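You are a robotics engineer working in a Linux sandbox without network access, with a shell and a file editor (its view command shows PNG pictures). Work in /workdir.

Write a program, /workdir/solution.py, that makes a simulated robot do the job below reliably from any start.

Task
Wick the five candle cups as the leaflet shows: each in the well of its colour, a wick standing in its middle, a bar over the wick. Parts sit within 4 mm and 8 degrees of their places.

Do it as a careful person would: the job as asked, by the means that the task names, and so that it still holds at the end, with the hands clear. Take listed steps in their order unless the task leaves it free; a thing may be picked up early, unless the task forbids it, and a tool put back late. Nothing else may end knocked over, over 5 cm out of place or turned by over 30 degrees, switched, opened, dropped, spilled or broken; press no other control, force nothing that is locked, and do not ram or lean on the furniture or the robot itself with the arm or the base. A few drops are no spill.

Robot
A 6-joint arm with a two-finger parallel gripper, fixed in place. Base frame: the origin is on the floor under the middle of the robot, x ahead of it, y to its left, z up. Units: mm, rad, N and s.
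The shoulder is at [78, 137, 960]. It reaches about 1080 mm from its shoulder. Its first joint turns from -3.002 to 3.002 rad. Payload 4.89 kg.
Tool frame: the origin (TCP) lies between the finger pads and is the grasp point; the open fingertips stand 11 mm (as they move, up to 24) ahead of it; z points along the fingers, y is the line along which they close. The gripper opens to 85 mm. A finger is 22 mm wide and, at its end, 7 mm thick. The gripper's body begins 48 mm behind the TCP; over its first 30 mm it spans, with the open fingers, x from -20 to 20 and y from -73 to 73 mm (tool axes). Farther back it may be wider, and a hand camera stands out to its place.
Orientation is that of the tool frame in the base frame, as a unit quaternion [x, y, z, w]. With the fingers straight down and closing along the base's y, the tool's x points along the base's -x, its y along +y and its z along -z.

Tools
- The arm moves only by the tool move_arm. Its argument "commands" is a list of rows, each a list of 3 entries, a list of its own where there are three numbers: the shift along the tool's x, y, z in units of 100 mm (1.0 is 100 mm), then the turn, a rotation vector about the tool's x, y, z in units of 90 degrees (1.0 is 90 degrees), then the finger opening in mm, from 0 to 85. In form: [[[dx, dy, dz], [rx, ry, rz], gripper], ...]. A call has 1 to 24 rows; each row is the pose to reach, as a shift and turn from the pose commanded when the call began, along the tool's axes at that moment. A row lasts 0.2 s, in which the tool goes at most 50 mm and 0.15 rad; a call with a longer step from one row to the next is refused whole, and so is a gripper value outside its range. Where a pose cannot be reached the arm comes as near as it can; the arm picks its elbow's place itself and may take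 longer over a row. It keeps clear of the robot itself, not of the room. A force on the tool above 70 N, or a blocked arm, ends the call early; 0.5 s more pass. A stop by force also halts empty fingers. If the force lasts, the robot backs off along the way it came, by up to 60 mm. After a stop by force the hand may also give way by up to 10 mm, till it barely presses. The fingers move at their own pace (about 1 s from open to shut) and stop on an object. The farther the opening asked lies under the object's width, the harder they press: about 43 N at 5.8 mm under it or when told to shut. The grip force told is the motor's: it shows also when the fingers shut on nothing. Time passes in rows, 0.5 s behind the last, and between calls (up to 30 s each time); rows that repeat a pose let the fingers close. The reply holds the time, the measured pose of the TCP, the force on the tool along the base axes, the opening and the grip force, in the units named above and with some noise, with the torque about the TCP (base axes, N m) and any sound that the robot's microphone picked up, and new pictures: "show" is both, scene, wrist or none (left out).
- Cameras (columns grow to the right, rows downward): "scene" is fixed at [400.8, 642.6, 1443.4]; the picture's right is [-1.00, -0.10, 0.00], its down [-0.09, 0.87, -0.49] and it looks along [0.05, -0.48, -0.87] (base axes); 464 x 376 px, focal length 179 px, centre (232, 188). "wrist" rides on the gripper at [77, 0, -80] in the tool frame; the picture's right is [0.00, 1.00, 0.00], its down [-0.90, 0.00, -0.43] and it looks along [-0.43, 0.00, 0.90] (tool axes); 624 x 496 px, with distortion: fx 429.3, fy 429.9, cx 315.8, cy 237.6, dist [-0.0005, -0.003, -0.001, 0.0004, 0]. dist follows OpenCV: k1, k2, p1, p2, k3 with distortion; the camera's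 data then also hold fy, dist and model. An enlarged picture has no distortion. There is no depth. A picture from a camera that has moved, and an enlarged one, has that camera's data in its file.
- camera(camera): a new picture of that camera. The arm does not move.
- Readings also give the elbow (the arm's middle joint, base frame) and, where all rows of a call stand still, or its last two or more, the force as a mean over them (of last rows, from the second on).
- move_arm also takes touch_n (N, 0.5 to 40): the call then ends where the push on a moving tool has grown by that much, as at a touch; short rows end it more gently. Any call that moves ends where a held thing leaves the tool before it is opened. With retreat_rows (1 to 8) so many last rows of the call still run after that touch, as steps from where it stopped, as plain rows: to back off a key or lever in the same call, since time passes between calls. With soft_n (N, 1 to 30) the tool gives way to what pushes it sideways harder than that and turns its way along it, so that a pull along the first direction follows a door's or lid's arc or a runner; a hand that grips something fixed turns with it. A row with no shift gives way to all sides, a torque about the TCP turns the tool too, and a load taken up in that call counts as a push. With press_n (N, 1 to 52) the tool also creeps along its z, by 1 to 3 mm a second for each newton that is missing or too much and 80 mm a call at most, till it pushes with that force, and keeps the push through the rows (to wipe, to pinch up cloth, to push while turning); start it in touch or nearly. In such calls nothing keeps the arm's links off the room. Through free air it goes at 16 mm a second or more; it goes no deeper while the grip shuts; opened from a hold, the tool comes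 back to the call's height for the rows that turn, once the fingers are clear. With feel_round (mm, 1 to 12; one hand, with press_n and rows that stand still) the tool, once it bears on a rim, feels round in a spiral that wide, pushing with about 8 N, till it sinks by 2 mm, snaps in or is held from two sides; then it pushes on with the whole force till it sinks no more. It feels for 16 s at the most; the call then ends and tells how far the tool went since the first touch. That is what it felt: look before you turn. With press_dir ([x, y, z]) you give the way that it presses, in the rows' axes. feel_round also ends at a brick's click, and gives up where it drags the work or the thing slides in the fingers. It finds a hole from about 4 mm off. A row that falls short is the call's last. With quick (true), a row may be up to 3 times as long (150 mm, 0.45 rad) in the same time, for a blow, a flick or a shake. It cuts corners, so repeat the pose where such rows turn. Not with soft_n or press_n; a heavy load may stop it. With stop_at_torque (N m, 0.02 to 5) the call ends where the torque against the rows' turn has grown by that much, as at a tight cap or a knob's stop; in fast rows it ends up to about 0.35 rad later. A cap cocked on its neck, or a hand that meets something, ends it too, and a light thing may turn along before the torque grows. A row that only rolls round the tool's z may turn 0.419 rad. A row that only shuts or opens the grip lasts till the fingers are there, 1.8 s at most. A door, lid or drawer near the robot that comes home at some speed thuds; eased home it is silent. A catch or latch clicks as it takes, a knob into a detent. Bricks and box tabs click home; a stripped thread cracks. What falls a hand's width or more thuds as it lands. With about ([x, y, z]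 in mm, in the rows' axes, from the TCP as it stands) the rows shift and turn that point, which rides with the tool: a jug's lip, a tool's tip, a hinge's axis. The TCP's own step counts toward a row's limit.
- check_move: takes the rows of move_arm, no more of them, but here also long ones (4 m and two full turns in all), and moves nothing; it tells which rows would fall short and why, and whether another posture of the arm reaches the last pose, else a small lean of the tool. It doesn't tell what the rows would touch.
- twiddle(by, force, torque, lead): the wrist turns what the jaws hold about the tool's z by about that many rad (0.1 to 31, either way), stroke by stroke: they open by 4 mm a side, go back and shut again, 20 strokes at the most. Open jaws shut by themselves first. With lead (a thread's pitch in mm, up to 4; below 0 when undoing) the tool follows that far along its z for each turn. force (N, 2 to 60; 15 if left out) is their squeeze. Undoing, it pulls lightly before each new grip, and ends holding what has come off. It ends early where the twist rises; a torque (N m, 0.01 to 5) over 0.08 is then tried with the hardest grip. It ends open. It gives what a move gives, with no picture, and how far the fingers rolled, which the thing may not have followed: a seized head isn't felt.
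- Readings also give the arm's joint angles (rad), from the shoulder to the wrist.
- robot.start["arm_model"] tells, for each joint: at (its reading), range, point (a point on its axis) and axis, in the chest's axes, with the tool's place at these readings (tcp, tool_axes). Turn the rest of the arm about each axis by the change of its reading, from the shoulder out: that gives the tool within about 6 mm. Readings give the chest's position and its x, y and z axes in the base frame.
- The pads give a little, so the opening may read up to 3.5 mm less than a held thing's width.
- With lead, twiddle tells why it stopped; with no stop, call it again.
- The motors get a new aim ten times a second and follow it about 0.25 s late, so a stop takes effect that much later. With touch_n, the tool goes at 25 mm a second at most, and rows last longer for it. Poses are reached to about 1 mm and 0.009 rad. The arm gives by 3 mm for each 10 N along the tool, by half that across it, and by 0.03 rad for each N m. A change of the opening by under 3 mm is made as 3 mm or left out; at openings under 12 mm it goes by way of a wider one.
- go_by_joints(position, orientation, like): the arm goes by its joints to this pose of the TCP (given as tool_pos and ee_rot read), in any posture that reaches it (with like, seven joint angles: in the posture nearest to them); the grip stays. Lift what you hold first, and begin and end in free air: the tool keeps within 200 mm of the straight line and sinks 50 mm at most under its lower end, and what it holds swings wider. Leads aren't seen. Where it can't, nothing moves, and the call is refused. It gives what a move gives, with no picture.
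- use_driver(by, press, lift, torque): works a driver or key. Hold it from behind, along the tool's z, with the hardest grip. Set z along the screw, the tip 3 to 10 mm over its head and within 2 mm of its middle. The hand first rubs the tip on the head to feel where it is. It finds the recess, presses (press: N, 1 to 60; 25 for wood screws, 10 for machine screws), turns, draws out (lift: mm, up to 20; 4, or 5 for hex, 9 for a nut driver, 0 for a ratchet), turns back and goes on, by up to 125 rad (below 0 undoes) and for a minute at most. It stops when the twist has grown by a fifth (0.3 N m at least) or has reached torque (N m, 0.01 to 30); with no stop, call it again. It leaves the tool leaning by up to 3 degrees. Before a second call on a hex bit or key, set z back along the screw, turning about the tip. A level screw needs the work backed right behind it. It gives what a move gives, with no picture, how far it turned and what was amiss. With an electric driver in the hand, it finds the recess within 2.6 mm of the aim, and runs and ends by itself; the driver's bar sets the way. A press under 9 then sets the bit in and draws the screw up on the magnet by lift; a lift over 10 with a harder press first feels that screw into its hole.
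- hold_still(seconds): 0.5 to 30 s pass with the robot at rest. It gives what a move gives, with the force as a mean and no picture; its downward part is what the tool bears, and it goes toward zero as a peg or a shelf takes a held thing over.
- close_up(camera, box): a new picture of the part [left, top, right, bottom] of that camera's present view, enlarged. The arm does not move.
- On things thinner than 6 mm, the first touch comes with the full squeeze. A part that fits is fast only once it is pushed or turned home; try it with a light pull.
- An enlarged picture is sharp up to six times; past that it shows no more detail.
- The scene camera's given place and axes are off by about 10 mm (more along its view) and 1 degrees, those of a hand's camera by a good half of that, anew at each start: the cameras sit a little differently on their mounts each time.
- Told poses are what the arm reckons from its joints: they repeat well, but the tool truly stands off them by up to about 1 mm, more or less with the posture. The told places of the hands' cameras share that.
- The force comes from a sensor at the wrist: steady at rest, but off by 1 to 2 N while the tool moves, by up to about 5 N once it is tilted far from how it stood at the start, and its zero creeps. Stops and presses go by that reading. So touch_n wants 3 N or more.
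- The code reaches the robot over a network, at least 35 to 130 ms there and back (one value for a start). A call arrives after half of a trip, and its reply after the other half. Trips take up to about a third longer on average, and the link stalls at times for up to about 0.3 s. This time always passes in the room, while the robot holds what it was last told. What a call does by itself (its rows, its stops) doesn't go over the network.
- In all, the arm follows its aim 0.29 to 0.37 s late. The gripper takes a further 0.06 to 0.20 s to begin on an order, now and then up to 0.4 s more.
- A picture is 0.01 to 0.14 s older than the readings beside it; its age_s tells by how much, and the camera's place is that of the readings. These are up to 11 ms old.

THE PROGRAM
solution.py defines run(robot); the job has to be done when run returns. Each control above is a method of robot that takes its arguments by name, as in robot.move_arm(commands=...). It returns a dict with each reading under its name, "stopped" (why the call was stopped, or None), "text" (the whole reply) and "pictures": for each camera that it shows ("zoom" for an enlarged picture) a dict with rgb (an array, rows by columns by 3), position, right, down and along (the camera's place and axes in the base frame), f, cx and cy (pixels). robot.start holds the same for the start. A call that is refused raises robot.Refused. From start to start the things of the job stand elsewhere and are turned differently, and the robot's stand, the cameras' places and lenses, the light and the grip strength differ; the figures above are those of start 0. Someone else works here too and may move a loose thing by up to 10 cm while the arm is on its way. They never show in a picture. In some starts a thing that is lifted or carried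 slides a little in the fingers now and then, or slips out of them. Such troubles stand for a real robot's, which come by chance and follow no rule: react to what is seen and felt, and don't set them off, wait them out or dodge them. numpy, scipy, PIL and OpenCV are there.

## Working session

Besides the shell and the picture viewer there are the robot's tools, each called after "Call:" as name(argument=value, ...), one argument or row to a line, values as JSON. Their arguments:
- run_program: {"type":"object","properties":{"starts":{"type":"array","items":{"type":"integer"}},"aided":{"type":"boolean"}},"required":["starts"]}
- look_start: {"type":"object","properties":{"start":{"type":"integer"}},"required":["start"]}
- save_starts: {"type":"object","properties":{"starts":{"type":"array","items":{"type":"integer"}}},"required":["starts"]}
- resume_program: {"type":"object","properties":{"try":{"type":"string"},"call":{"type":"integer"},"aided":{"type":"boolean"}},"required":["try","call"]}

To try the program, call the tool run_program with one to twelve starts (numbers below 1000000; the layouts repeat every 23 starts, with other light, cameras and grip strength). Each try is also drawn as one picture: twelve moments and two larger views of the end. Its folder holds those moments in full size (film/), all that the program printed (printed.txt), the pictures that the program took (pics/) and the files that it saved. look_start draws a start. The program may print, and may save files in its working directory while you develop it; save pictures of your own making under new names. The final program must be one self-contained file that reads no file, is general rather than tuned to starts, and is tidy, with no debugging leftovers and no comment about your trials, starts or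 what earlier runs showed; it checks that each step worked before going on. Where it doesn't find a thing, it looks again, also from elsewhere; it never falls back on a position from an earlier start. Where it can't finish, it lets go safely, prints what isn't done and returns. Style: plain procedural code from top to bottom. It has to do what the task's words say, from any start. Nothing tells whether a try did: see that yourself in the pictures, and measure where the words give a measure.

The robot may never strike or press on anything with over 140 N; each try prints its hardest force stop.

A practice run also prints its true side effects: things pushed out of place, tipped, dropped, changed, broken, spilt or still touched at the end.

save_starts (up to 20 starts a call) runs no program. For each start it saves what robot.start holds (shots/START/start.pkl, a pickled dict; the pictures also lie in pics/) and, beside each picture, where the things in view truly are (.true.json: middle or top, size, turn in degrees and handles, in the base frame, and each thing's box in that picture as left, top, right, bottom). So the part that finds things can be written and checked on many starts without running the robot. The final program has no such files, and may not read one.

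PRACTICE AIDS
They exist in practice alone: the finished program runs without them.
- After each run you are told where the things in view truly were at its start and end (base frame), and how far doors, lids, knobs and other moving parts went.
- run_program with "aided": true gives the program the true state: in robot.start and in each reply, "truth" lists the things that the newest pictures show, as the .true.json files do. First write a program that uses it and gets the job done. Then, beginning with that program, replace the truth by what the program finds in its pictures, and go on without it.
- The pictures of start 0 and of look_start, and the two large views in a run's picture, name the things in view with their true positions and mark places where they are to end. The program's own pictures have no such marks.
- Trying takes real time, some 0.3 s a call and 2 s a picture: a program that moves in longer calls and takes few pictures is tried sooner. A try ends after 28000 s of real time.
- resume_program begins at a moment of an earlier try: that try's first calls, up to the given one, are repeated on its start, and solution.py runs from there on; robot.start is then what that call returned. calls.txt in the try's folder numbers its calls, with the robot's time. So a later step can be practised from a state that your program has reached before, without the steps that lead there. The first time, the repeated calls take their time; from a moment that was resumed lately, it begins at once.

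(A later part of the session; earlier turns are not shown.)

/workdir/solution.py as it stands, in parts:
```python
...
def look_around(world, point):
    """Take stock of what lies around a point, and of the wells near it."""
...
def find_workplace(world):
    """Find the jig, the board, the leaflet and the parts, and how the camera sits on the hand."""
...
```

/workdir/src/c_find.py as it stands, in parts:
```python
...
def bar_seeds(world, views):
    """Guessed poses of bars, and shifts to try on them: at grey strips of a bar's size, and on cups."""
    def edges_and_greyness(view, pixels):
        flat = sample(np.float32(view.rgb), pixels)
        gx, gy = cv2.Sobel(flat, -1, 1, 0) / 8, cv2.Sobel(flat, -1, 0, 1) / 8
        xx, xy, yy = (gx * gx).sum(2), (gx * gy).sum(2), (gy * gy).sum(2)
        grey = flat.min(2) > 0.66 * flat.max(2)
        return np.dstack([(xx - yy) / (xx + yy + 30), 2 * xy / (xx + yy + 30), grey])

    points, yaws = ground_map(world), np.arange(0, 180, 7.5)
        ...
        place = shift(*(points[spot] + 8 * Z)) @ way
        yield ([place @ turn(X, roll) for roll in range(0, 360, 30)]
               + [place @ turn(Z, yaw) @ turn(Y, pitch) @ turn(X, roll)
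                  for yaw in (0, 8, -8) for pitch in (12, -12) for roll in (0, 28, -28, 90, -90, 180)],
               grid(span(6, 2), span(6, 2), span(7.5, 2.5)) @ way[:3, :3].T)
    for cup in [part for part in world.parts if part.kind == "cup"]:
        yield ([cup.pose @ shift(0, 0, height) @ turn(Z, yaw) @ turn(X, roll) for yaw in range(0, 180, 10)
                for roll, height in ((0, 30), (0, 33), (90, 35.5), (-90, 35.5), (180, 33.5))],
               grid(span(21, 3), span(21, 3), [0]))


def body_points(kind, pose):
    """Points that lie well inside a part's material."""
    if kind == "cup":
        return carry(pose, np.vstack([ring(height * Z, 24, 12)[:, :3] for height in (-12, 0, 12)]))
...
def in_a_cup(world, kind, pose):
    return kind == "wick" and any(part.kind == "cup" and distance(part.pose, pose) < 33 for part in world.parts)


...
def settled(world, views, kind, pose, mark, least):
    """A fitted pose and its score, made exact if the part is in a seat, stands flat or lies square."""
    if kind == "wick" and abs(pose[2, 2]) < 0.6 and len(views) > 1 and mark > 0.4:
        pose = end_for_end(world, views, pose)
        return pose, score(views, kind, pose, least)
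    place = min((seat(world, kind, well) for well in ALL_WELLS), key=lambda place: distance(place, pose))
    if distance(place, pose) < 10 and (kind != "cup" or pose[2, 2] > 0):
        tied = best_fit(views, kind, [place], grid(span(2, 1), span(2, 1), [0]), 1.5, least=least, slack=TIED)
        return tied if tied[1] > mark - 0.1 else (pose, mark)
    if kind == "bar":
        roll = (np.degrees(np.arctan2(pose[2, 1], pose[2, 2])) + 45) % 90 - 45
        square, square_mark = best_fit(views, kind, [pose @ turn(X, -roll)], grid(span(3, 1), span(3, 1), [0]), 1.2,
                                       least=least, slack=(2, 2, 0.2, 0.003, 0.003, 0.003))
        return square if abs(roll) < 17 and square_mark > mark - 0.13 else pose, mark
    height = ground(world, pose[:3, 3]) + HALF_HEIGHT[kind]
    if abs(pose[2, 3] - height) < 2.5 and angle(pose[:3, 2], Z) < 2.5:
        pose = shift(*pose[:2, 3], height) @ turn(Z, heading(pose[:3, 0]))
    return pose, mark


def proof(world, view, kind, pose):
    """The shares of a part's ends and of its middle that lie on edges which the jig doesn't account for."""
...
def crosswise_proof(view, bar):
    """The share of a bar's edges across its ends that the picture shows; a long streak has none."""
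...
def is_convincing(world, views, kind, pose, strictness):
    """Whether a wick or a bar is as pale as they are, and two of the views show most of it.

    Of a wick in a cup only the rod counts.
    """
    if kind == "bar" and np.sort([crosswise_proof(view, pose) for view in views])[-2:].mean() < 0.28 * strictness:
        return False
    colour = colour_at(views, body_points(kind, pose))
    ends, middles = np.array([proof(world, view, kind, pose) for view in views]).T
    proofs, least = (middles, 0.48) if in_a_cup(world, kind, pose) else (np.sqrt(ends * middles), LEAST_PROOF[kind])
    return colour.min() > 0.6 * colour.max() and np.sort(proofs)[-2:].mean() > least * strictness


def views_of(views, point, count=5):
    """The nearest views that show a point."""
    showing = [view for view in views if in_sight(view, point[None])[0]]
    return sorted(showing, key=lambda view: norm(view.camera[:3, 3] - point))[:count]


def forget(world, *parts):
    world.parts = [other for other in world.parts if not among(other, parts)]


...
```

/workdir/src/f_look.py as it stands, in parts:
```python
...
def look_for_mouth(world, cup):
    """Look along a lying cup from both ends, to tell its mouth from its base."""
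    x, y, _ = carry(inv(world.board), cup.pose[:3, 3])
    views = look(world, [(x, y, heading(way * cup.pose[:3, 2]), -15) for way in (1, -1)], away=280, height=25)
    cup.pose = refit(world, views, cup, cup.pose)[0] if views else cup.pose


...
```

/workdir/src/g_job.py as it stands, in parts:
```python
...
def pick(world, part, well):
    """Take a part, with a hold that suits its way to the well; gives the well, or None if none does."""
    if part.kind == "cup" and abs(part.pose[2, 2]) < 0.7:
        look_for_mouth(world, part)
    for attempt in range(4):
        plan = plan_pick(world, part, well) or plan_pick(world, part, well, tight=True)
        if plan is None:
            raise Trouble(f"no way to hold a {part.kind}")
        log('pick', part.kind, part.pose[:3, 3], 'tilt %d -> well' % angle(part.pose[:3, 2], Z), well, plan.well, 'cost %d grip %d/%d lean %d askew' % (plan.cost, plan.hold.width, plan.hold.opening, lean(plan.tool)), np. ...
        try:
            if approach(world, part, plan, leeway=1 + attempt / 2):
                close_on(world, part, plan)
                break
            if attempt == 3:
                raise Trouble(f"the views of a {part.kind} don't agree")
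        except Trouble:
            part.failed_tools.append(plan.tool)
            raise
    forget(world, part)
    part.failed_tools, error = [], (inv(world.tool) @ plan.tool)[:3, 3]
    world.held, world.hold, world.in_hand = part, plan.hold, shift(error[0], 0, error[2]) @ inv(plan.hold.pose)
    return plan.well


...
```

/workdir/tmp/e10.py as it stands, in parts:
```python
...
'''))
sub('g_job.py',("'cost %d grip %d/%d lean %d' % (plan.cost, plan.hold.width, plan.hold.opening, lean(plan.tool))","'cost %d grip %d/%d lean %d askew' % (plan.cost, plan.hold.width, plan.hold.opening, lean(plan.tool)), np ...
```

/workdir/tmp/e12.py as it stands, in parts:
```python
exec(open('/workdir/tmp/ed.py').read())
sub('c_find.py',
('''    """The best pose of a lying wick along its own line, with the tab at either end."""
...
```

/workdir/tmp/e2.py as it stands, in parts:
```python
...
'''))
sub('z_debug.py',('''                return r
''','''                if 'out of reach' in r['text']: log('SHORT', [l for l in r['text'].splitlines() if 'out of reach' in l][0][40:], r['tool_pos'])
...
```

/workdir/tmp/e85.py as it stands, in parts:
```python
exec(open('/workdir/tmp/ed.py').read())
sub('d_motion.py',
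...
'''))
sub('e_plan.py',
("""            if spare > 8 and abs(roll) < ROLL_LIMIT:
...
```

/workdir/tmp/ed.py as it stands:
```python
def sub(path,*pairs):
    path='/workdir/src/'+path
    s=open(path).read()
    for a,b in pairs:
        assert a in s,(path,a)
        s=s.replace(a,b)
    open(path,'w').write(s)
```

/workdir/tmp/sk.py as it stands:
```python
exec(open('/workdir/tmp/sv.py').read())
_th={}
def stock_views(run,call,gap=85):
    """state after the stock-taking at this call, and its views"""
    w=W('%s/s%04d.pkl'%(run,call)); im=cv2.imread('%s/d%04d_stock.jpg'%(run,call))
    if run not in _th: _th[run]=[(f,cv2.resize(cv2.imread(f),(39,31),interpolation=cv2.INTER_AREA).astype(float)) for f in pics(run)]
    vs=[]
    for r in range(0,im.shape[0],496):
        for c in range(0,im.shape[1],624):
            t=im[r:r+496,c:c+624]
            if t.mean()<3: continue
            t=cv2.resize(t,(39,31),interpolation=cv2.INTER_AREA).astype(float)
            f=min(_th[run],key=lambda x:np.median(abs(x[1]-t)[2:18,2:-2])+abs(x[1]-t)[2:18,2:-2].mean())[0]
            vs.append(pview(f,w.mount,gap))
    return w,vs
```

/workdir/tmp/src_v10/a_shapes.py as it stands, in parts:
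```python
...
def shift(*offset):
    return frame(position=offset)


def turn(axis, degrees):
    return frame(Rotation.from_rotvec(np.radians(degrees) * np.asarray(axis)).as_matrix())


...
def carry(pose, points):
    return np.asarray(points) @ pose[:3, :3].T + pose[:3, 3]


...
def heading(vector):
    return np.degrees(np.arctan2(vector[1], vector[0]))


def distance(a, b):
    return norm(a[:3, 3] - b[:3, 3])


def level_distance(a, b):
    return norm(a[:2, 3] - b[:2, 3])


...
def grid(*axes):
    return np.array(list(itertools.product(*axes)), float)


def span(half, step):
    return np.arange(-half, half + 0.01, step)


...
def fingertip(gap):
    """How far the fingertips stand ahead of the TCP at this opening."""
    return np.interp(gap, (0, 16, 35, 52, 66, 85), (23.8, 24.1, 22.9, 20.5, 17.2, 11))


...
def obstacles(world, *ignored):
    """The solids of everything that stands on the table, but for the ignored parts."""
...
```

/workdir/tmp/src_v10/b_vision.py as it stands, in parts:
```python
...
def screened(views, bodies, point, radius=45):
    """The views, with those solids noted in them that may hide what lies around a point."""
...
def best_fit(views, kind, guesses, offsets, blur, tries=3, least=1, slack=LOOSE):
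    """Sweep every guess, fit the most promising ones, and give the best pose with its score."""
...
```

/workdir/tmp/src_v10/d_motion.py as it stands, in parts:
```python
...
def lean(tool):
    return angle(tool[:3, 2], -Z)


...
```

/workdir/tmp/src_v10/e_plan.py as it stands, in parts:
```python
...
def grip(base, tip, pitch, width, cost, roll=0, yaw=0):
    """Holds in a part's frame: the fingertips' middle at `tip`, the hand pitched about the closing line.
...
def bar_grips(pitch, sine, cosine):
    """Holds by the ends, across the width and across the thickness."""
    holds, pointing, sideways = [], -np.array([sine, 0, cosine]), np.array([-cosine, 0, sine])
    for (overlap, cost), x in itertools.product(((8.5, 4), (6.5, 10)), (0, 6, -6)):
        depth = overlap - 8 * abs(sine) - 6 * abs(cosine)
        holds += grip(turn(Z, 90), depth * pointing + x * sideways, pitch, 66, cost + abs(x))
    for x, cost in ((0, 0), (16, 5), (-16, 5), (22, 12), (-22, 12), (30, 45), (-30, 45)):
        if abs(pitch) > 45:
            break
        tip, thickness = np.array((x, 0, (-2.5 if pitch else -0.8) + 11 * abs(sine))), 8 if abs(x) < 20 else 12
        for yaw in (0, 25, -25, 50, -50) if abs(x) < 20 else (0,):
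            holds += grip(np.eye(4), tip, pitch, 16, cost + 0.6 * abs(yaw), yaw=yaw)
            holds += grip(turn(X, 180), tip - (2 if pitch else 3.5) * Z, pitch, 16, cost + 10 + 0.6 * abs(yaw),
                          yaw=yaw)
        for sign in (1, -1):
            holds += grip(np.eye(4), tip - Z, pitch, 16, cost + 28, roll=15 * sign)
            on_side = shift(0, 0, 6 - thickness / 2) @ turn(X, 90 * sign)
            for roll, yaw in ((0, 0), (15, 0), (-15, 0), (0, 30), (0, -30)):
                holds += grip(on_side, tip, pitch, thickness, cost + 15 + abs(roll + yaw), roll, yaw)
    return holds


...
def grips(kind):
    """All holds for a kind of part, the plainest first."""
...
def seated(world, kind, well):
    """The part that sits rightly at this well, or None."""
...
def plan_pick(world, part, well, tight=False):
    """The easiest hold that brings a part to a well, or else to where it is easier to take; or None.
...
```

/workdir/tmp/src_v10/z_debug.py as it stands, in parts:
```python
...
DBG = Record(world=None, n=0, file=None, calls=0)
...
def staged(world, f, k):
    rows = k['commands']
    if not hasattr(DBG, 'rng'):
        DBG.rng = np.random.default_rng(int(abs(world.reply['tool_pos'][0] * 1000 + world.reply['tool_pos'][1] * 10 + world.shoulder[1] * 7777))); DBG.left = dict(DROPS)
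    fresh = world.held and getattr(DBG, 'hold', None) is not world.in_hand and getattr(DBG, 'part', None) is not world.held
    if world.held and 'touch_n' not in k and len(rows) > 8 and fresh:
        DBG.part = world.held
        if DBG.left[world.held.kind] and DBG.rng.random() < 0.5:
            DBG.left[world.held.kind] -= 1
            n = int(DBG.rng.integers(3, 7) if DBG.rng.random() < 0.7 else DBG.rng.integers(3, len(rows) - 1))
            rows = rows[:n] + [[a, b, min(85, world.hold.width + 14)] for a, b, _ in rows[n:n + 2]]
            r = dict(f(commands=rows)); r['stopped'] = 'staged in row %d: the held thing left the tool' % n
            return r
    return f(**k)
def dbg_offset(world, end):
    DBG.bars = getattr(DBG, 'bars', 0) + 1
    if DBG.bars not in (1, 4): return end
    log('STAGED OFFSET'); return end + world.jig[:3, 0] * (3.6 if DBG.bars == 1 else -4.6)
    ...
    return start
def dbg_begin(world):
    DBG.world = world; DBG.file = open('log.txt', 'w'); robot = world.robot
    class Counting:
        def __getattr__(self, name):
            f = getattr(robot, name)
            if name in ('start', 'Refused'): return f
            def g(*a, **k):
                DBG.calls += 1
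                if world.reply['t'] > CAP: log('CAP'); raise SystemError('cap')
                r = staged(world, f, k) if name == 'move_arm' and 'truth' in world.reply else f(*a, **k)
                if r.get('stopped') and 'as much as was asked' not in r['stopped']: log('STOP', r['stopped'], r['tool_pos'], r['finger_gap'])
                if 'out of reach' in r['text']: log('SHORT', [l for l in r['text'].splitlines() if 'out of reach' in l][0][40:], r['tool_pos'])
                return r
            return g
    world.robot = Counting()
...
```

```bash
cd /workdir && cp -r src tmp/src_v11 && python - <<'E'
exec(open('/workdir/tmp/ed.py').read())
sub('c_find.py',
('at grey strips of a bar\'s size, and on cups."""','at grey strips of a bar\'s size, on cups and in cups."""'),
('''               grid(span(21, 3), span(21, 3), [0]))
''','''               grid(span(21, 3), span(21, 3), [0]))
        if not any(part.kind == "bar" and distance(part.pose, cup.pose) < 36 for part in world.parts):
            yield ([cup.pose @ turn(Z, yaw) @ shift(out, 0, 13) @ turn(Y, -pitch) @ turn(X, roll)
                    for yaw in range(0, 360, 15) for pitch, out in ((57, 4), (70, 9)) for roll in range(0, 360, 30)],
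                   grid(span(8, 2), span(8, 2), span(2, 2)))
'''),
('''    return kind == "wick" and any(part.kind == "cup" and distance(part.pose, pose) < 33 for part in world.parts)
''','''    """Whether a wick, or a bar on its end, stands in a cup."""
    return ((kind == "wick" or kind == "bar" and abs(pose[2, 0]) > 0.65)
            and any(part.kind == "cup" and distance(part.pose, pose) < 33 for part in world.parts))
'''),
('''    Of a wick in a cup only the rod counts.
''','''    Of one in a cup only the middle counts.
'''),
('''    if kind == "bar":
        roll = ''','''    if kind == "bar" and abs(pose[2, 0]) < 0.65:
        roll = '''),
)
sub('e_plan.py',
('''    """Holds by the ends, across the width and across the thickness."""''','''    """Holds by both ends, over one end, across the width and across the thickness."""'''),
('''    for x, cost in ((0, 0), (16, 5)''','''    for (depth, cost), x, yaw, roll in itertools.product(((12, 45), (8, 65)), (0, 6, -6), (0, 90, 180, 270), (0, 20, -20)):
        if abs(pitch) <= 35:
            holds += grip(turn(Y, 90) @ turn(Z, yaw), 33 * Z + depth * pointing + x * sideways, pitch,
                          12 if yaw % 180 else 16, cost + abs(x) + abs(roll) / 2, roll)
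    for x, cost in ((0, 0), (16, 5)'''))
sub('g_job.py',
('''        look_for_mouth(world, part)
''','''        look_for_mouth(world, part)
    if part.kind == "bar" and in_a_cup(world, part.kind, part.pose):
        well = None
'''))
E
python tmp/build.py; cat > tmp/t93.py <<'E'
exec(open('/workdir/tmp/sk.py').read())
run='/workdir/runs/037_start296'
print(len(grips('bar')))
for call in (174,177,205,230,245,253):
    w,vs=stock_views(run,call,gap=3 if call==230 else 85); w.held=None
    keep=list(w.parts); t=time.time()
    cup=seated(w,'cup',2)
    for g,o in bar_seeds(w,vs):
        if abs(g[0][2,0])>0.6:
            near=screened(views_of(vs,g[0][:3,3]),obstacles(w),g[0][:3,3])
            if len(near)<2: continue
            t=time.time(); pose,mark=best_fit(near,'bar',g,o,1.2,tries=8,least=2)
            print(call,len(near),'mark %.2f'%mark,pose[:3,3],'pitch %.0f yaw %.0f roll %.0f'%(np.degrees(np.arcsin(pose[2,0])),heading(pose[:3,0]),np.degrees(np.arctan2(pose[2,1],pose[2,2]))),
             'conv',is_convincing(w,near,'bar',pose,1),'cross',[round(float(crosswise_proof(v,pose)),2) for v in near],'proof',np.round([proof(w,v,'bar',pose) for v in near],2).tolist(),'%.0fs'%(time.time()-t),flush=True)
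            if level_distance(pose,cup.pose)<20 and mark>0.5:
                part=Record(kind='bar',pose=pose,mark=mark,colour=None,failures=0,failed_tools=[]); w.parts.append(part); t=time.time()
                for tight in (False,True):
                    p=plan_pick(w,part,None,tight)
                    if p: break
                print('     plan',p and ('tight',tight,'cost %d grip %d/%d lean %d'%(p.cost,p.hold.width,p.hold.opening,lean(p.tool)),'tip',carry(p.hold.pose,fingertip(p.hold.width)*Z),p.hold.pose[:3,2]),'%.0fs'%(time.time()-t)); forget(w,part)
E
python tmp/t93.py
```

```text
2004 lines
3444
174 3 mark 0.70 [412.  691.1 804.2] pitch 58 yaw 53 roll 157 conv True cross [0.79, 0.69, 0.82] proof [[0.44, 0.55], [0.39, 0.46], [0.41, 0.46]] 5s
     plan ('tight', False, 'cost 71 grip 16/34 lean 3', 'tip', array([23.2,  0. ,  6.9]), array([-0.8,  0. ,  0.6])) 2s
174 3 mark 0.44 [466.  684.3 798.5] pitch 70 yaw -151 roll 3 conv False cross [0.07, 0.49, 0.39] proof [[0.26, 0.21], [0.22, 0.14], [0.17, 0.05]] 5s
174 2 mark 0.45 [549.5 683.7 799.4] pitch 56 yaw -168 roll 93 conv False cross [0.23, 0.17] proof [[0.18, 0.21], [0.22, 0.39]] 3s
177 3 mark 0.81 [411.8 691.2 804.8] pitch 59 yaw 53 roll 156 conv True cross [0.74, 0.87, 0.86] proof [[0.56, 0.61], [0.56, 0.71], [0.83, 0.73]] 5s
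     plan ('tight', False, 'cost 69 grip 16/34 lean 4', 'tip', array([23.2,  0. ,  6.9]), array([-0.8,  0. ,  0.6])) 2s
177 3 mark 0.38 [464.5 688.2 798.6] pitch 69 yaw -165 roll -3 conv False cross [0.32, 0.01, 0.3] proof [[0.08, 0.22], [0.29, 0.24], [0.15, 0.04]] 4s
177 3 mark 0.28 [543.4 680.2 804.5] pitch 60 yaw -157 roll 7 conv False cross [0.09, 0.39, 0.12] proof [[0.1, 0.04], [0.17, 0.14], [0.14, 0.15]] 4s
205 4 mark 0.63 [411.8 691.4 804.1] pitch 59 yaw 52 roll 158 conv True cross [0.75, 0.66, 0.5, 0.78] proof [[0.43, 0.54], [0.39, 0.49], [0.37, 0.42], [0.44, 0.46]] 5s
     plan ('tight', False, 'cost 71 grip 16/34 lean 3', 'tip', array([23.2,  0. ,  6.9]), array([-0.8,  0. ,  0.6])) 2s
230 3 mark 0.76 [401.9 701.6 801.5] pitch 73 yaw 105 roll -180 conv True cross [0.62, 0.82, 0.73] proof [[0.53, 0.74], [0.75, 0.78], [0.66, 0.7]] 4s
     plan ('tight', False, 'cost 115 grip 12/30 lean 47', 'tip', array([-30. ,   5.3,   0. ]), array([ 0.7, -0.7, -0. ])) 6s
245 3 mark 0.52 [401.5 703.6 802.1] pitch 70 yaw 103 roll -179 conv False cross [0.59, 0.25, 0.51] proof [[0.53, 0.27], [0.27, 0.31], [0.51, 0.49]] 5s
     plan ('tight', False, 'cost 138 grip 12/30 lean 52', 'tip', array([-30. ,   5.3,   0. ]), array([ 0.7, -0.7, -0. ])) 2s
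253 3 mark 0.53 [401.3 702.9 803.8] pitch 70 yaw 103 roll 180 conv False cross [0.6, 0.21, 0.42] proof [[0.62, 0.34], [0.26, 0.4], [0.49, 0.5]] 5s
     plan ('tight', False, 'cost 123 grip 12/30 lean 48', 'tip', array([-30. ,   5.3,   0. ]), array([ 0.7, -0.7, -0. ])) 2s
```

```bash
cd /workdir && cat tmp/build.py | head -30; sed -n '170,176p;226,232p' runs/037_start296/calls.txt | cut -c1-110; python tmp/build.py resume runs/037_start296
```

```text
import glob,sys
final=sys.argv[1:]==['final']
out=''
for f in sorted(glob.glob('/workdir/src/*.py')):
    if final and 'z_debug' in f: continue
    s=open(f).read()
    if final: s=''.join(l for l in s.splitlines(True) if not l.rstrip().endswith('#D'))
    out+=('\n' if out else '')+s
if sys.argv[1:2]==['resume']:
    import pickle; w=pickle.load(open(sorted(glob.glob(sys.argv[2]+'/s0*.pkl'))[0],'rb')); out=out.replace('RESUME = None','RESUME = %s'%[float(x) for x in w['shoulder']])
open('/workdir/solution.py','w').write(out)
compile(out,'solution.py','exec'); print(len(out.splitlines()),'lines')
170 409.6 s move_arm
171 410.5 s move_arm
172 413.4 s move_arm
173 415.9 s move_arm
174 418.4 s move_arm
175 436.4 s move_arm
176 439.2 s move_arm
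226 582.9 s move_arm
227 585.2 s move_arm
228 603.6 s move_arm
229 606.6 s move_arm
230 609.3 s move_arm
231 624.8 s move_arm
232 627.0 s move_arm
2004 lines
```

Call:
resume_program(
  try="037_start296",
  call=174,
)

```text
start 296: the program crashed; ended at 1700 s after 263 calls; force stops 0; side effects: none; picture: runs/038_start296/film.png
truly, at the start (base frame, mm): pouring jig middle [405.0, 684.0, 762.0], turned 0.0 degrees; candle cup middle [44.0, 420.0, 773.0], turned -130.0 degrees; tabbed wick middle [572.0, 378.0, 746.0], turned -4.0 degrees; centring bar middle [655.0, 570.0, 763.0], turned 0.0 degrees; candle cup middle [126.0, 523.0, 776.0], turned -173.0 degrees; tabbed wick middle [645.0, 457.0, 789.0], turned 0.0 degrees; centring bar middle [755.0, 570.0, 763.0], turned 0.0 degrees; candle cup middle [46.0, 639.0, 776.0], turned -100.0 degrees; tabbed wick middle [705.0, 457.0, 789.0], turned 0.0 degrees; centring bar middle [685.0, 607.0, 761.0], turned 17.0 degrees; candle cup middle [45.0, 544.0, 776.0], turned 121.0 degrees; tabbed wick middle [615.0, 512.0, 789.0], turned 0.0 degrees; centring bar middle [795.0, 683.0, 760.0], turned -14.0 degrees; candle cup middle [380.0, 514.0, 776.0], turned -59.0 degrees; tabbed wick middle [675.0, 512.0, 789.0], turned 0.0 degrees; centring bar middle [717.0, 690.0, 755.0], turned 91.0 degrees
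truly, at the end (base frame, mm): pouring jig middle [405.0, 684.0, 762.0], turned 0.0 degrees; candle cup middle [261.0, 693.0, 790.0], turned -127.0 degrees; centring bar middle [478.0, 692.0, 820.0], turned 90.0 degrees; candle cup middle [333.0, 692.0, 790.0], turned 136.0 degrees; tabbed wick middle [405.0, 691.0, 809.0], turned -3.0 degrees; centring bar middle [440.0, 742.0, 751.0], turned 0.0 degrees; candle cup middle [405.0, 692.0, 790.0], turned -160.0 degrees; tabbed wick middle [477.0, 692.0, 809.0], turned 30.0 degrees; centring bar middle [405.0, 691.0, 820.0], turned -90.0 degrees; candle cup middle [477.0, 692.0, 790.0], turned 61.0 degrees; tabbed wick middle [260.0, 693.0, 809.0], turned 20.0 degrees; centring bar middle [335.0, 692.0, 820.0], turned -90.0 degrees; tabbed wick middle [334.0, 692.0, 809.0], turned 30.0 degrees; centring bar middle [260.0, 692.0, 820.0], turned -90.0 degrees; candle board middle [405.0, 585.0, 750.0], turned 0.0 degrees; candle leaflet middle [405.0, 846.0, 873.0], turned 0.0 degrees
Looking again: the wick doesn't go in
Looking again: the fingers met something on their way to a bar
Looking again: the fingers met something on their way to a bar
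Looking again: the fingers met something on their way to a bar
Looking again: no way to hold a bar
Looking again: no way to hold a bar
Looking again: no way to hold a bar
Looking again: no way to hold a bar
Traceback (most recent call last):
  File "solution.py", line 1920, in run
    do_job(world)
    ~~~~~~^^^^^^^
  File "solution.py", line 1892, in do_job
    do_step(world, due[0])
    ~~~~~~~^^^^^^^^^^^^^^^
  File "solution.py", line 1880, in do_step
    inspect(world, well)
    ~~~~~~~^^^^^^^^^^^^^
  File "solution.py", line 1522, in inspect
    take_stock(world, close_views(world, well), well)
                      ~~~~~~~~~~~^^^^^^^^^^^^^
  File "solution.py", line 1516, in close_views
    return look(world, places, away=230, height=55)
  File "solution.py", line 1414, in look
    views.append(travel(world, aloft(world, tool)))
                 ~~~~~~^^^^^^^^^^^^^^^^^^^^^^^^^^^
  File "solution.py", line 1160, in travel
    return move_freely(world, rise + path + sink, picture=True)
  File "solution.py", line 1084, in move_freely
    view = move(world, poses + poses[-1:] * (2 if picture else 0), step, picture)
  File "solution.py", line 1075, in move
    view = take_reply(world, world.robot.move_arm(commands=as_commands(world, rows), **options, **show))
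                             ~~~~~~~~~~~~~~~~~~~~^^^^^^^^^^^^^^^^^^^^^^^^^^^^^^^^^^^^^^^^^^^^^^^^^^^^^^
  File "solution.py", line 1970, in g
    if world.reply['t'] > CAP: log('CAP'); raise SystemError('cap')
                                           ^^^^^^^^^^^^^^^^^^^^^^^^
SystemError: cap
```

```bash
cd /workdir; grep -v ' stock \|   well\|mouth vote\|in cup' runs/038_start296/log.txt | sed -E 's/c[0-4]\([^)]*\) ?//g' | cut -c1-215 | head -100
```

```text
  16   462s jig [404.8 683.3 773.8] 0.00042637190710672365 board [404.7 584.8 748.8] -0.03839058336662118 mount [ 3.3 -0.6  0.7] leaflet [  9.1 196.2  -4. ]
  16   462s parts: w(399,693,809 t7 0.85) w(476,691,808 t0 0.79) w(547,691,808 t0 0.72) b(795,683,759 t8 0.78) b(260,690,818 t0 0.75) b(716,689,753 t0 0.67) b(332,691,818 t0 0.64)
  16   462s pick bar [261.  690.9 818.8] tilt 0 -> well None None cost 7 grip 66/84 lean 0 askew [0. 0. 0.]
  17   495s     pick bar mark 0.83 d [-0.8  0.4 -0. ] rot [-0.   0.1 -0. ] 
  20   500s   grip missed -0.4 gap 66.0 force 21 None
  21   505s     hold bar mark 0.87 d [-0.   0.1  0. ] rot [ 0.1 -0.1  0.2] 
  27   519s parts: w(399,693,809 t7 0.85) w(476,691,808 t0 0.79) w(547,691,808 t0 0.72) b(795,683,759 t8 0.78) b(716,689,753 t0 0.67) b(332,691,818 t0 0.64) b(255,499,754 t0 0.82)
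  27   519s pick wick [399.2 693.  809.5] tilt 7 -> well 0 0 cost 1 grip 3/21 lean 7 askew [0. 0. 0.]
  28   542s     pick wick mark 0.85 d [0.5 4.7 0.3] rot [-4.2  3.5 -0. ] 
  28   542s pick wick [399.7 697.7 809.7] tilt 8 -> well 0 0 cost 1 grip 3/21 lean 8 askew [0. 0. 0.]
  29   544s     pick wick mark 0.83 d [0.2 1.4 0. ] rot [-1.4  1.2 -0.1] 
  32   548s   grip missed -0.3 gap 3.2 force 30 None
  33   550s     hold wick mark 0.83 d [ 0.  -5.8 -2.9] rot [-0.3  3.1  0. ] 
  34   553s     hold wick mark 0.61 d [ 0.  -2.5 -4.2] rot [0.  0.5 0. ] 
  35   555s     hold wick mark 0.74 d [-0.  -5.3 -3.7] rot [-0.2  2.7  0. ] 
  36   557s     hold wick mark 0.73 d [ 0.  -0.3 -0. ] rot [0.  0.4 0. ] 
  36   557s     target cup mark 0.80 d [0.1 0.5 0. ] rot [ 0. -0.  0.] 
  38   561s   put missed 20.9 off [0.2 0.4] force [-0.4, 0.4, 0.3] stopped in row 4: the force on the tool 
  40   564s     hold wick mark 0.72 d [ 0.1 -3.5 -3. ] rot [-0.2  2.2  0. ] 
  41   568s     hold wick mark 0.74 d [-0.2 -0.5 -0.1] rot [ 0.1 -0.6 -0. ] 
  47   581s parts: w(476,691,808 t0 0.79) w(547,691,808 t0 0.72) b(795,683,759 t8 0.78) b(715,688,755 t0 0.74) b(332,691,818 t0 0.64) b(255,499,754 t0 0.70) w(432,494,781 t1 0.59)
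  47   581s pick bar [332.7 691.1 818.8] tilt 0 -> well None None cost 7 grip 66/84 lean 0 askew [0. 0. 0.]
  48   612s     pick bar mark 0.85 d [ 0.1  0.1 -0. ] rot [-0. -0.  0.] 
  51   616s   grip missed 0.4 gap 66.0 force 21 None
  52   622s     hold bar mark 0.89 d [-0.  -0.4  1.1] rot [ 0.9 -0.5 -0. ] 
  58   636s parts: w(476,691,808 t0 0.79) w(547,691,808 t0 0.72) b(794,682,759 t8 0.71) b(717,689,753 t1 0.77) b(255,499,754 t0 0.70) w(429,491,788 t0 0.76) b(524,528,754 t0 0.79)
  58   636s pick wick [430.  491.7 788.8] tilt 0 -> well 0 0 cost 0 grip 3/21 lean 0 askew [0. 0. 0.]
  59   668s     pick wick mark 0.85 d [0.3 0.3 0. ] rot [ 0.  0. -0.] 
  62   672s   grip missed -0.1 gap 3.2 force 30 None
  63   676s     hold wick mark 0.82 d [ 0.  0. -0.] rot [-0.1 -1.   0. ] 
  63   676s     target cup mark 0.74 d [-0.5  1.2  0. ] rot [ 0. -0. -0.] 
  65   679s   put missed 31.9 off [-0.   0.4] force [-0.7, -0.7, -0.4] stopped in row 3: the force on the tool 
  67   682s     hold wick mark 0.93 d [-0.1 -6.   3.8] rot [ 0.1 12.2 -0. ] 
  68   685s     hold wick mark 0.66 d [ 0.3  3.6 -1. ] rot [-0.2 -0.6 -0. ] 
  69   687s     hold wick mark 0.63 d [-0.  -0.1  0. ] rot [-0.3  0.1 -0. ] 
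  69   687s     target cup mark 0.74 d [-0.5  1.2  0. ] rot [ 0. -0. -0.] 
  71   690s   put missed 44.2 off [0.  0.7] force [0.2, 0.6, 1.6] stopped in row 2: the force on the tool 
  73   693s     hold wick mark 0.63 d [ 0.1  2.6 -1.3] rot [ 0.2 -1.6 -0. ] 
  73   693s     target cup mark 0.76 d [-0.3  1.   0. ] rot [ 0. -0. -0.] 
  75   696s   put missed 43.1 off [0.1 0.5] force [0.1, 0.5, 0.5] stopped in row 2: the force on the tool 
  76   697s TROUBLE [260.3 696.4 922.9] the wick doesn't go in
  80   706s parts: w(476,691,808 t0 0.79) w(547,691,808 t0 0.72) b(794,682,759 t8 0.71) b(717,689,753 t1 0.77) b(255,499,754 t0 0.70) b(524,528,754 t0 0.76) w(333,691,808 t0 0.83) w(259,691,808 t0 0.76)
  80   706s INSPECT 0
  83   746s parts: w(476,691,808 t0 0.79) w(547,691,808 t0 0.72) b(794,682,759 t8 0.71) b(717,689,753 t1 0.77) b(255,499,754 t0 0.70) b(524,528,754 t0 0.76) w(333,691,808 t0 0.83) w(260,691,808 t0 0.85)
  84   777s     hold wick mark 0.73 d [ -7.6 -13.3 -16.8] rot [-0.3  6.2  0. ] 
  85   780s     hold wick mark 0.75 d [-0.1  0.   0. ] rot [ 0.1 -0.1 -0. ] 
  91   793s parts: w(476,691,808 t0 0.79) w(547,691,808 t0 0.72) b(794,682,759 t8 0.71) b(717,689,753 t1 0.77) b(255,499,753 t0 0.88) b(525,528,753 t0 0.72) w(333,691,808 t0 0.83) w(260,691,808 t0 0.85) w(400,492,77
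  91   793s pick wick [400.9 492.6 778.1] tilt 1 -> well 2 2 cost 0 grip 3/21 lean 1 askew [0. 0. 0.]
  92   825s     pick wick mark 0.74 d [-1.8  0.4  0. ] rot [-0.2  0.8 -0. ] 
  95   829s   grip missed 0.3 gap 3.2 force 30 None
  96   832s     hold wick mark 0.67 d [0.3 0.6 0. ] rot [-0.1 -0.4 -0. ] 
  96   832s     target cup mark 0.74 d [-0.7  0.1  0. ] rot [ 0. -0.  0.] 
  98   836s   put missed -2.6 off [ 0.5 -0.2] force [-0.3, 0.5, 0.4] None
  99   838s   slid off [ 0.8 -0.3 -0.4] force [-0.8, 0.1, 0.6] None
 102   842s     left wick mark 0.85 d [-0.4 -0.5 -0. ] rot [ 0. -0. -0.] 
 106   852s parts: w(476,691,808 t0 0.79) w(547,691,808 t0 0.72) b(794,682,759 t8 0.71) b(717,689,753 t1 0.77) b(255,499,753 t0 0.88) b(525,528,753 t0 0.72) w(333,691,808 t0 0.83) w(260,691,808 t0 0.85) w(404,690,80
 106   852s pick bar [717.3 689.6 753.9] tilt 1 -> well 0 0 cost 15 grip 66/84 lean 15 askew [ 0. -0.  0.]
 107   886s     pick bar mark 0.87 d [-0.9  0.2  0.2] rot [-0.   1.2 -1.1] 
 110   890s   grip missed -0.7 gap 66.0 force 21 None
 112   897s     hold bar mark 0.76 d [0.7 0.  0.3] rot [-0.6  0.3  0.4] 
 112   897s     target cup mark 0.78 d [-0.7  1.5  0. ] rot [-0. -0.  0.] 
 112   897s     target wick mark 0.94 d [-0.7  0.5 -0. ] rot [ 0.   0.1 -0. ] 
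 114   901s   put missed 1.2 off [-0.6 -0.5] force [-0.6, 0.5, 0.9] stopped in row 3: the force on the tool 
 117   906s     left bar mark 0.81 d [-1.3 -0.6  0. ] rot [ 0.   0.  -0.1] 
 117   906s pick bar [795.  682.9 759.4] tilt 8 -> well 1 1 cost 41 grip 66/84 lean 35 askew [0. 0. 0.]
 119   913s     pick bar mark 0.81 d [-0.2  0.9 -0.3] rot [ 0.1 -0.2  0.2] 
 122   917s   grip missed -0.4 gap 66.0 force 20 None
 123   922s     hold bar mark 0.70 d [-1.1  0.1  0.2] rot [-2.2  0.1  0.2] 
 123   922s     target cup mark 0.73 d [ 0.3 -0.2  0. ] rot [ 0.  0. -0.] 
 123   922s     target wick mark 0.95 d [ 0.9  0.2 -0. ] rot [-0.  0. -0.] 
 125   926s   put missed 1.1 off [0.8 0.1] force [-0.4, 1.1, 1.6] stopped in row 3: the force on the tool 
 128   931s     left bar mark 0.77 d [2.7 0.2 0. ] rot [0.  0.  0.1] 
 128   931s pick bar [525.1 528.9 753.5] tilt 0 -> well 2 2 cost 0 grip 16/34 lean 0 askew [0. 0. 0.]
 129   934s     pick bar mark 0.74 d [-0.3 -0.1  0.2] rot [-0.  -0.4 -0.3] 
 132   938s   grip missed 0.0 gap 16.1 force 22 None
 134   945s     hold bar mark 0.70 d [-0.1 -0.1  0.5] rot [ 0.1 -0.1 -0.1] 
 134   945s     target cup mark 0.78 d [-0.8  0.   0. ] rot [ 0.  0. -0.] 
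 134   945s     target wick mark 0.77 d [-0.2 -0.1  0. ] rot [-0.  0. -0.] 
 136   949s   put missed -0.0 off [ 0.2 -0.2] force [-0.6, 0.7, 1.7] stopped in row 3: the force on the tool 
 139   953s     left bar mark 0.70 d [ 0.3 -0.7  0. ] rot [0.  0.  0.1] 
 139   953s pick bar [255.  500.  753.5] tilt 0 -> well 3 3 cost 0 grip 16/34 lean 0 askew [0. 0. 0.]
 140   958s     pick bar mark 0.79 d [ 0.2 -0.3  0.1] rot [-0.  -0.2  0.3] 
 143   961s   grip missed 0.3 gap 16.1 force 21 None
 144   966s     hold bar mark 0.69 d [-0.1 -0.9  1.3] rot [0.1 1.1 0. ] 
 144   966s     target cup mark 0.78 d [-0.1  0.2  0. ] rot [ 0. -0.  0.] 
 144   966s     target wick mark 0.79 d [ 0.7  2.4 -0. ] rot [-0.  0. -0.] 
 146   970s   put missed 2.6 off [0.7 0.3] force [-0.6, 0.1, 0.7] stopped in row 3: the force on the tool 
 148   973s     hold bar mark 0.75 d [ 0.1  0.  -1.9] rot [-0.3 -0.2 -0. ] 
 148   973s     target cup mark 0.76 d [0.1 0.1 0. ] rot [ 0. -0.  0.] 
 148   973s     target wick mark 0.77 d [ 0.7  1.9 -0. ] rot [ 0.  0. -0.] 
 150   978s   put missed 0.6 off [-0.1  0.1] force [-0.3, 0.7, 0.8] stopped in row 3: the force on the tool 
 153   982s     left bar mark 0.73 d [0.5 0.3 0. ] rot [ 0. -0. -0.] 
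 170  1024s parts: w(476,691,808 t0 0.79) w(547,691,808 t0 0.72) w(333,691,808 t0 0.83) w(260,691,808 t0 0.85) w(404,690,808 t0 0.53) b(259,690,818 t0 0.77) b(335,691,818 t0 0.71) b(405,690,818 t0 0.72) b(477,691,81
 170  1024s INSPECT 0
 173  1062s parts: w(476,691,808 t0 0.79) w(547,691,808 t0 0.72) w(333,691,808 t0 0.83) w(260,691,808 t0 0.85) w(404,690,808 t0 0.53) b(259,691,818 t0 0.77) b(335,691,818 t0 0.71) b(405,690,818 t0 0.72) b(477,691,81
 173  1062s INSPECT 1
 176  1094s parts: w(476,691,808 t0 0.79) w(547,691,808 t0 0.72) w(333,691,808 t0 0.83) w(260,691,808 t0 0.85) w(404,690,808 t0 0.53) b(259,691,818 t0 0.77) b(334,691,818 t0 0.72) b(405,690,818 t0 0.72) b(477,691,81
 176  1094s INSPECT 2
 179  1130s parts: w(476,691,808 t0 0.79) w(547,691,808 t0 0.72) w(333,691,808 t0 0.83) w(260,691,808 t0 0.85) w(404,690,808 t0 0.53) b(259,691,818 t0 0.77) b(334,691,818 t0 0.72) b(404,690,818 t0 0.79) b(477,691,81
 179  1130s pick bar [439.7 741.3 751.1] tilt 145 -> well 4 None cost 17 grip 66/84 lean 4 askew [0. 0. 0.]
```

```bash
cd /workdir && grep -v ' stock \|   well\|mouth vote\|in cup\|parts:' runs/038_start296/log.txt | awk '$1>=179' | cut -c1-175 | head -32; ls runs/038_start296/*pick_bar.jpg | tail -5 | tr '\n' ' '; python - <<'E'
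import cv2,numpy as np,glob
f=sorted(glob.glob('/workdir/runs/038_start296/*pick_bar.jpg'))[-3:]
cv2.imwrite('/workdir/tmp/v.png',np.hstack([cv2.imread(x) for x in f]))
E
```

```text
 179  1130s pick bar [439.7 741.3 751.1] tilt 145 -> well 4 None cost 17 grip 66/84 lean 4 askew [0. 0. 0.]
 180  1163s     pick bar mark 0.73 d [ 0.  -0.1 -0.1] rot [ 2.1 -0.5 -0.7] 
 182  1165s TROUBLE [439.7 747.5 774.2] the fingers met something on their way to a bar
 186  1174s pick bar [439.9 741.4 750.4] tilt 141 -> well 4 None cost 67 grip 66/84 lean 8 askew [0. 0. 0.]
 187  1185s     pick bar mark 0.73 d [-0.6  0.5  0.1] rot [ 0.3 -0.2 -0. ] 
 189  1187s TROUBLE [439.6 750.1 783.2] the fingers met something on their way to a bar
 193  1196s pick bar [439.8 741.4 750.6] tilt 140 -> well 4 None cost 118 grip 66/84 lean 9 askew [0. 0. 0.]
 194  1208s     pick bar mark 0.74 d [-0.1  0.3  0. ] rot [ 0.5 -0.6 -0.8] 
 196  1209s TROUBLE [440.7 750.4 783.3] the fingers met something on their way to a bar
 200  1219s TROUBLE [457.  678.9 994.6] no way to hold a bar
 204  1258s TROUBLE [456.2 671.  995.3] no way to hold a bar
 208  1298s TROUBLE [455.9 670.8 995.1] no way to hold a bar
 212  1337s TROUBLE [455.7 669.9 994.5] no way to hold a bar
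 230  1446s INSPECT 0
 233  1484s INSPECT 1
 236  1519s INSPECT 2
 239  1556s INSPECT 3
 242  1596s INSPECT 4
 262  1700s INSPECT 0
 263  1700s CAP
runs/038_start296/d0129_pick_bar.jpg runs/038_start296/d0140_pick_bar.jpg runs/038_start296/d0180_pick_bar.jpg runs/038_start296/d0187_pick_bar.jpg runs/038_start296/d0194_pick_bar.jpg 
```

View /workdir/tmp/v.png

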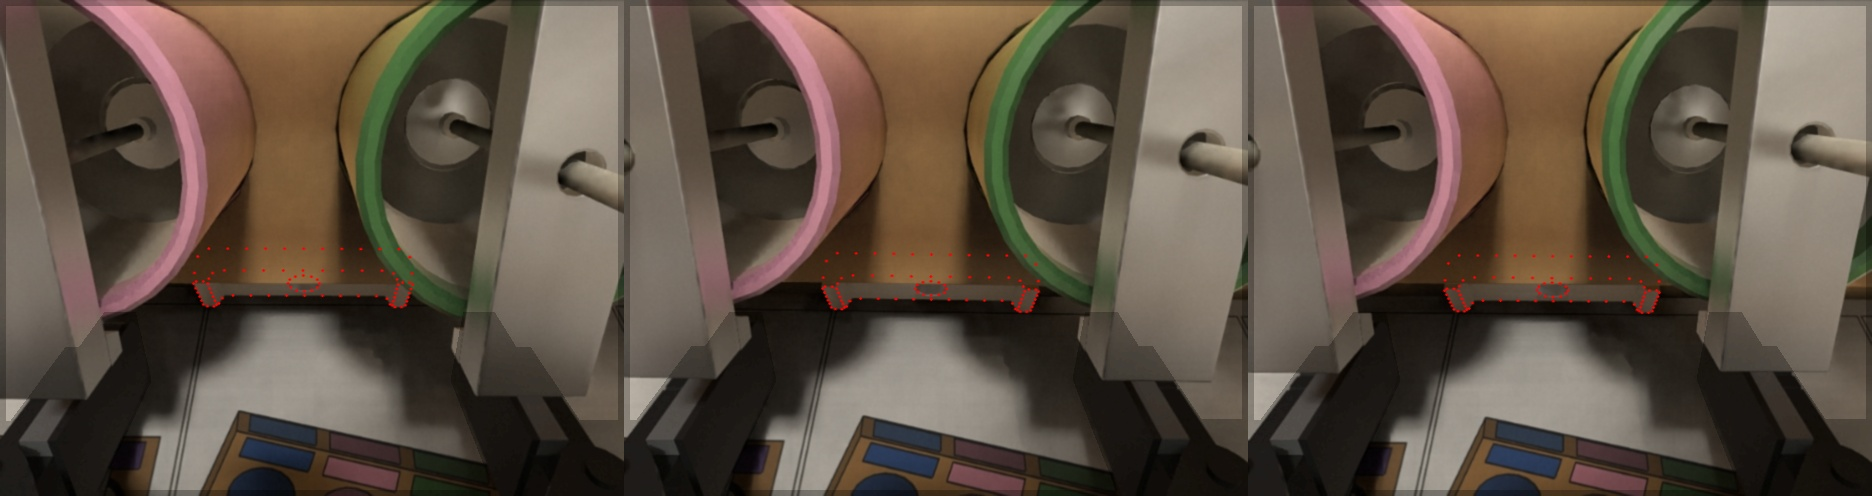

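```bash
cd /workdir && for f in runs/03[5-7]*/log.txt; do echo -n "$(echo $f | cut -c15-17):$(grep -m1 -o 'leaflet \[.*' $f | cut -c9-) "; done; echo; sed -n '/^def behind/,/^def label_colours/p' src/b_vision.py; sed -n 33,35p src/a_shapes.py
```

```text
200:[ 38.2 178.5  -4. ] 201:[ 35.5 174.2  -4. ] 202:[ -0.4 162.1  -3.9] 205:[ -0.4 162.6  -4.1] 208:[-82.5 167.8  -4. ] 209:[-11.3 181.3  -3.9] 210:[  0.1 162.4  -4.1] 211:[ 21.7 172.4  -4.2] 212:[ 23.6 162.9  -4.2] 215:[  0.  161.8  -4.3] 218:[  0.  173.9  -4.1] 276:[ -0.4 162.8  -4.1] 277:[-82.8 167.8  -4.3] 278:[-11.3 181.2  -4.1] 279:[  0.8 162.8  -4.1] 280:[ 21.1 172.4  -4.2] 281:[ 22.2 162.   -4.1] 282:[ -2.2 162.7  -4. ] 283:[ -0.3 162.5  -4.4] 284:[ -0.3 161.8  -4. ] 285:[  0.5 163.   -3.9] 286:[ -0.4 161.7  -4.3] 287:[ -1.4 174.1  -3.9] 288:[ -0.4 162.4  -4.2] 289:[ 11.6 183.7  -3.8] 290:[  4.4 162.3  -3.9] 291:[ -8.6 162.6  -3.8] 292:[ 37.8 178.8  -3.9] 293:[ 35.3 174.5  -4. ] 294:[  0.6 161.6  -4.6] 295:[  0.2 162.4  -3.9] 296:[ -0.4 162.8  -3.9] 297:[  0.7 162.1  -4.4] 298:[ 12.9 162.5  -4. ] 299:[ -0.  161.7  -4.2] 300:[-83.  167.7  -3.9] 
def behind(board):
    """The middle of the strip along the board's far edge, where the leaflet is looked for."""
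    return board @ shift(0, BOARD_SIZE[1] / 2 + 15, 5 - BOARD_SIZE[2])


def find_leaflet(views, board):
    """The pose of the leaflet that stands behind the board."""
    guesses = [behind(board) @ turn(Z, yaw) for yaw in span(10, 2)]
    offsets = grid(span(200, 8), span(40, 8), [0]) @ board[:3, :3].T
    return best_fit(views, "leaflet", guesses, offsets, 4, slack=FLAT)[0]


def label_colours(views, jig):
# The leaflet's frame lies in the middle of its lower edge; the sheet leans back from there.
LEAFLET_SIZE = (420, 326)
LEAFLET_LEAN = 36
```

```bash
cd /workdir && python - <<'E'
exec(open('/workdir/tmp/ed.py').read())
sub('c_find.py',
('''        if not any(part.kind == "bar" and distance(part.pose, cup.pose) < 36 for part in world.parts):
''','''        if cup is seated(world, "cup", cup.colour) and not seated(world, "bar", cup.colour):
'''))
sub('e_plan.py',
('''    for (depth, cost), x, yaw, roll in itertools.product(((12, 45), (8, 65)), (0, 6, -6), (0, 90, 180, 270), (0, 20, -20)):
        if abs(pitch) <= 35:
''','''    for depth, cost in ((12, 45), (8, 65)) if abs(pitch) <= 35 else ():
        for x, yaw, roll in itertools.product((0, 6, -6), (0, 90, 180, 270), (0, 20, -20)):
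'''))
sub('z_debug.py',
("RESUME = None\n","RESUME = None\nSTATE = None\nLATE = False\n"),
("            rows = rows[:n] +","            if LATE: n = max(3, len(rows) - int(DBG.rng.integers(3, 9)))\n            rows = rows[:n] +"),
("DBG.rng.random() < 0.5:","DBG.rng.random() < (0.8 if LATE else 0.5):"),
("    if DBG.bars not in (1, 4): return end","    if LATE or DBG.bars not in (1, 4): return end"),
("def dbg_begin(world):","""def dbg_restore(world):
    global CAP
    vars(world).update({k: v for k, v in pickle.loads(bytes.fromhex(STATE)).items() if k in ('jig', 'board', 'leaflet', 'mount', 'colours', 'parts', 'camera_place')})
    CAP = world.reply['t'] + 600
    if not LATE: look_around(world, world.tool[:3, 3])
def dbg_begin(world):"""))
s=open('/workdir/tmp/build.py').read()
s=s.replace("open('/workdir/solution.py','w')","""if sys.argv[1:2]==['resume'] and len(sys.argv)>3:
    raw=open('%s/s%04d.pkl'%(sys.argv[2],int(sys.argv[3])),'rb').read()
    out=out.replace('STATE = None','STATE = %r'%raw.hex()).replace('        find_workplace(world)\\n','        dbg_restore(world)\\n')
    if len(sys.argv)>4: out=out.replace('LATE = False','LATE = True').replace('DROPS = dict(cup=0, wick=0, bar=0)','DROPS = dict(%s)'%sys.argv[4])
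open('/workdir/solution.py','w')""")
open('/workdir/tmp/build.py','w').write(s)
E
python tmp/build.py resume runs/037_start296 174
```

```text
2012 lines
```

Call:
resume_program(
  try="037_start296",
  call=174,
)

```text
start 296: the program ran to its end; ended at 625 s after 67 calls; force stops 0; side effects: none; picture: runs/039_start296/film.png
truly, at the start (base frame, mm): pouring jig middle [405.0, 684.0, 762.0], turned 0.0 degrees; candle cup middle [44.0, 420.0, 773.0], turned -130.0 degrees; tabbed wick middle [572.0, 378.0, 746.0], turned -4.0 degrees; centring bar middle [655.0, 570.0, 763.0], turned 0.0 degrees; candle cup middle [126.0, 523.0, 776.0], turned -173.0 degrees; tabbed wick middle [645.0, 457.0, 789.0], turned 0.0 degrees; centring bar middle [755.0, 570.0, 763.0], turned 0.0 degrees; candle cup middle [46.0, 639.0, 776.0], turned -100.0 degrees; tabbed wick middle [705.0, 457.0, 789.0], turned 0.0 degrees; centring bar middle [685.0, 607.0, 761.0], turned 17.0 degrees; candle cup middle [45.0, 544.0, 776.0], turned 121.0 degrees; tabbed wick middle [615.0, 512.0, 789.0], turned 0.0 degrees; centring bar middle [795.0, 683.0, 760.0], turned -14.0 degrees; candle cup middle [380.0, 514.0, 776.0], turned -59.0 degrees; tabbed wick middle [675.0, 512.0, 789.0], turned 0.0 degrees; centring bar middle [717.0, 690.0, 755.0], turned 91.0 degrees
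truly, at the end (base frame, mm): pouring jig middle [405.0, 684.0, 762.0], turned 0.0 degrees; candle cup middle [262.0, 692.0, 790.0], turned -129.0 degrees; tabbed wick middle [548.0, 693.0, 809.0], turned -93.0 degrees; centring bar middle [261.0, 692.0, 820.0], turned 90.0 degrees; candle cup middle [333.0, 692.0, 790.0], turned 136.0 degrees; tabbed wick middle [404.0, 692.0, 809.0], turned 21.0 degrees; centring bar middle [547.0, 692.0, 820.0], turned 90.0 degrees; candle cup middle [405.0, 691.0, 790.0], turned -159.0 degrees; tabbed wick middle [477.0, 692.0, 809.0], turned 30.0 degrees; centring bar middle [333.0, 692.0, 820.0], turned 90.0 degrees; candle cup middle [477.0, 692.0, 790.0], turned 61.0 degrees; tabbed wick middle [262.0, 692.0, 809.0], turned 30.0 degrees; centring bar middle [478.0, 692.0, 820.0], turned -90.0 degrees; candle cup middle [549.0, 692.0, 790.0], turned -79.0 degrees; tabbed wick middle [334.0, 692.0, 809.0], turned 31.0 degrees; centring bar middle [405.0, 692.0, 820.0], turned 92.0 degrees
end t=625 undone []
```

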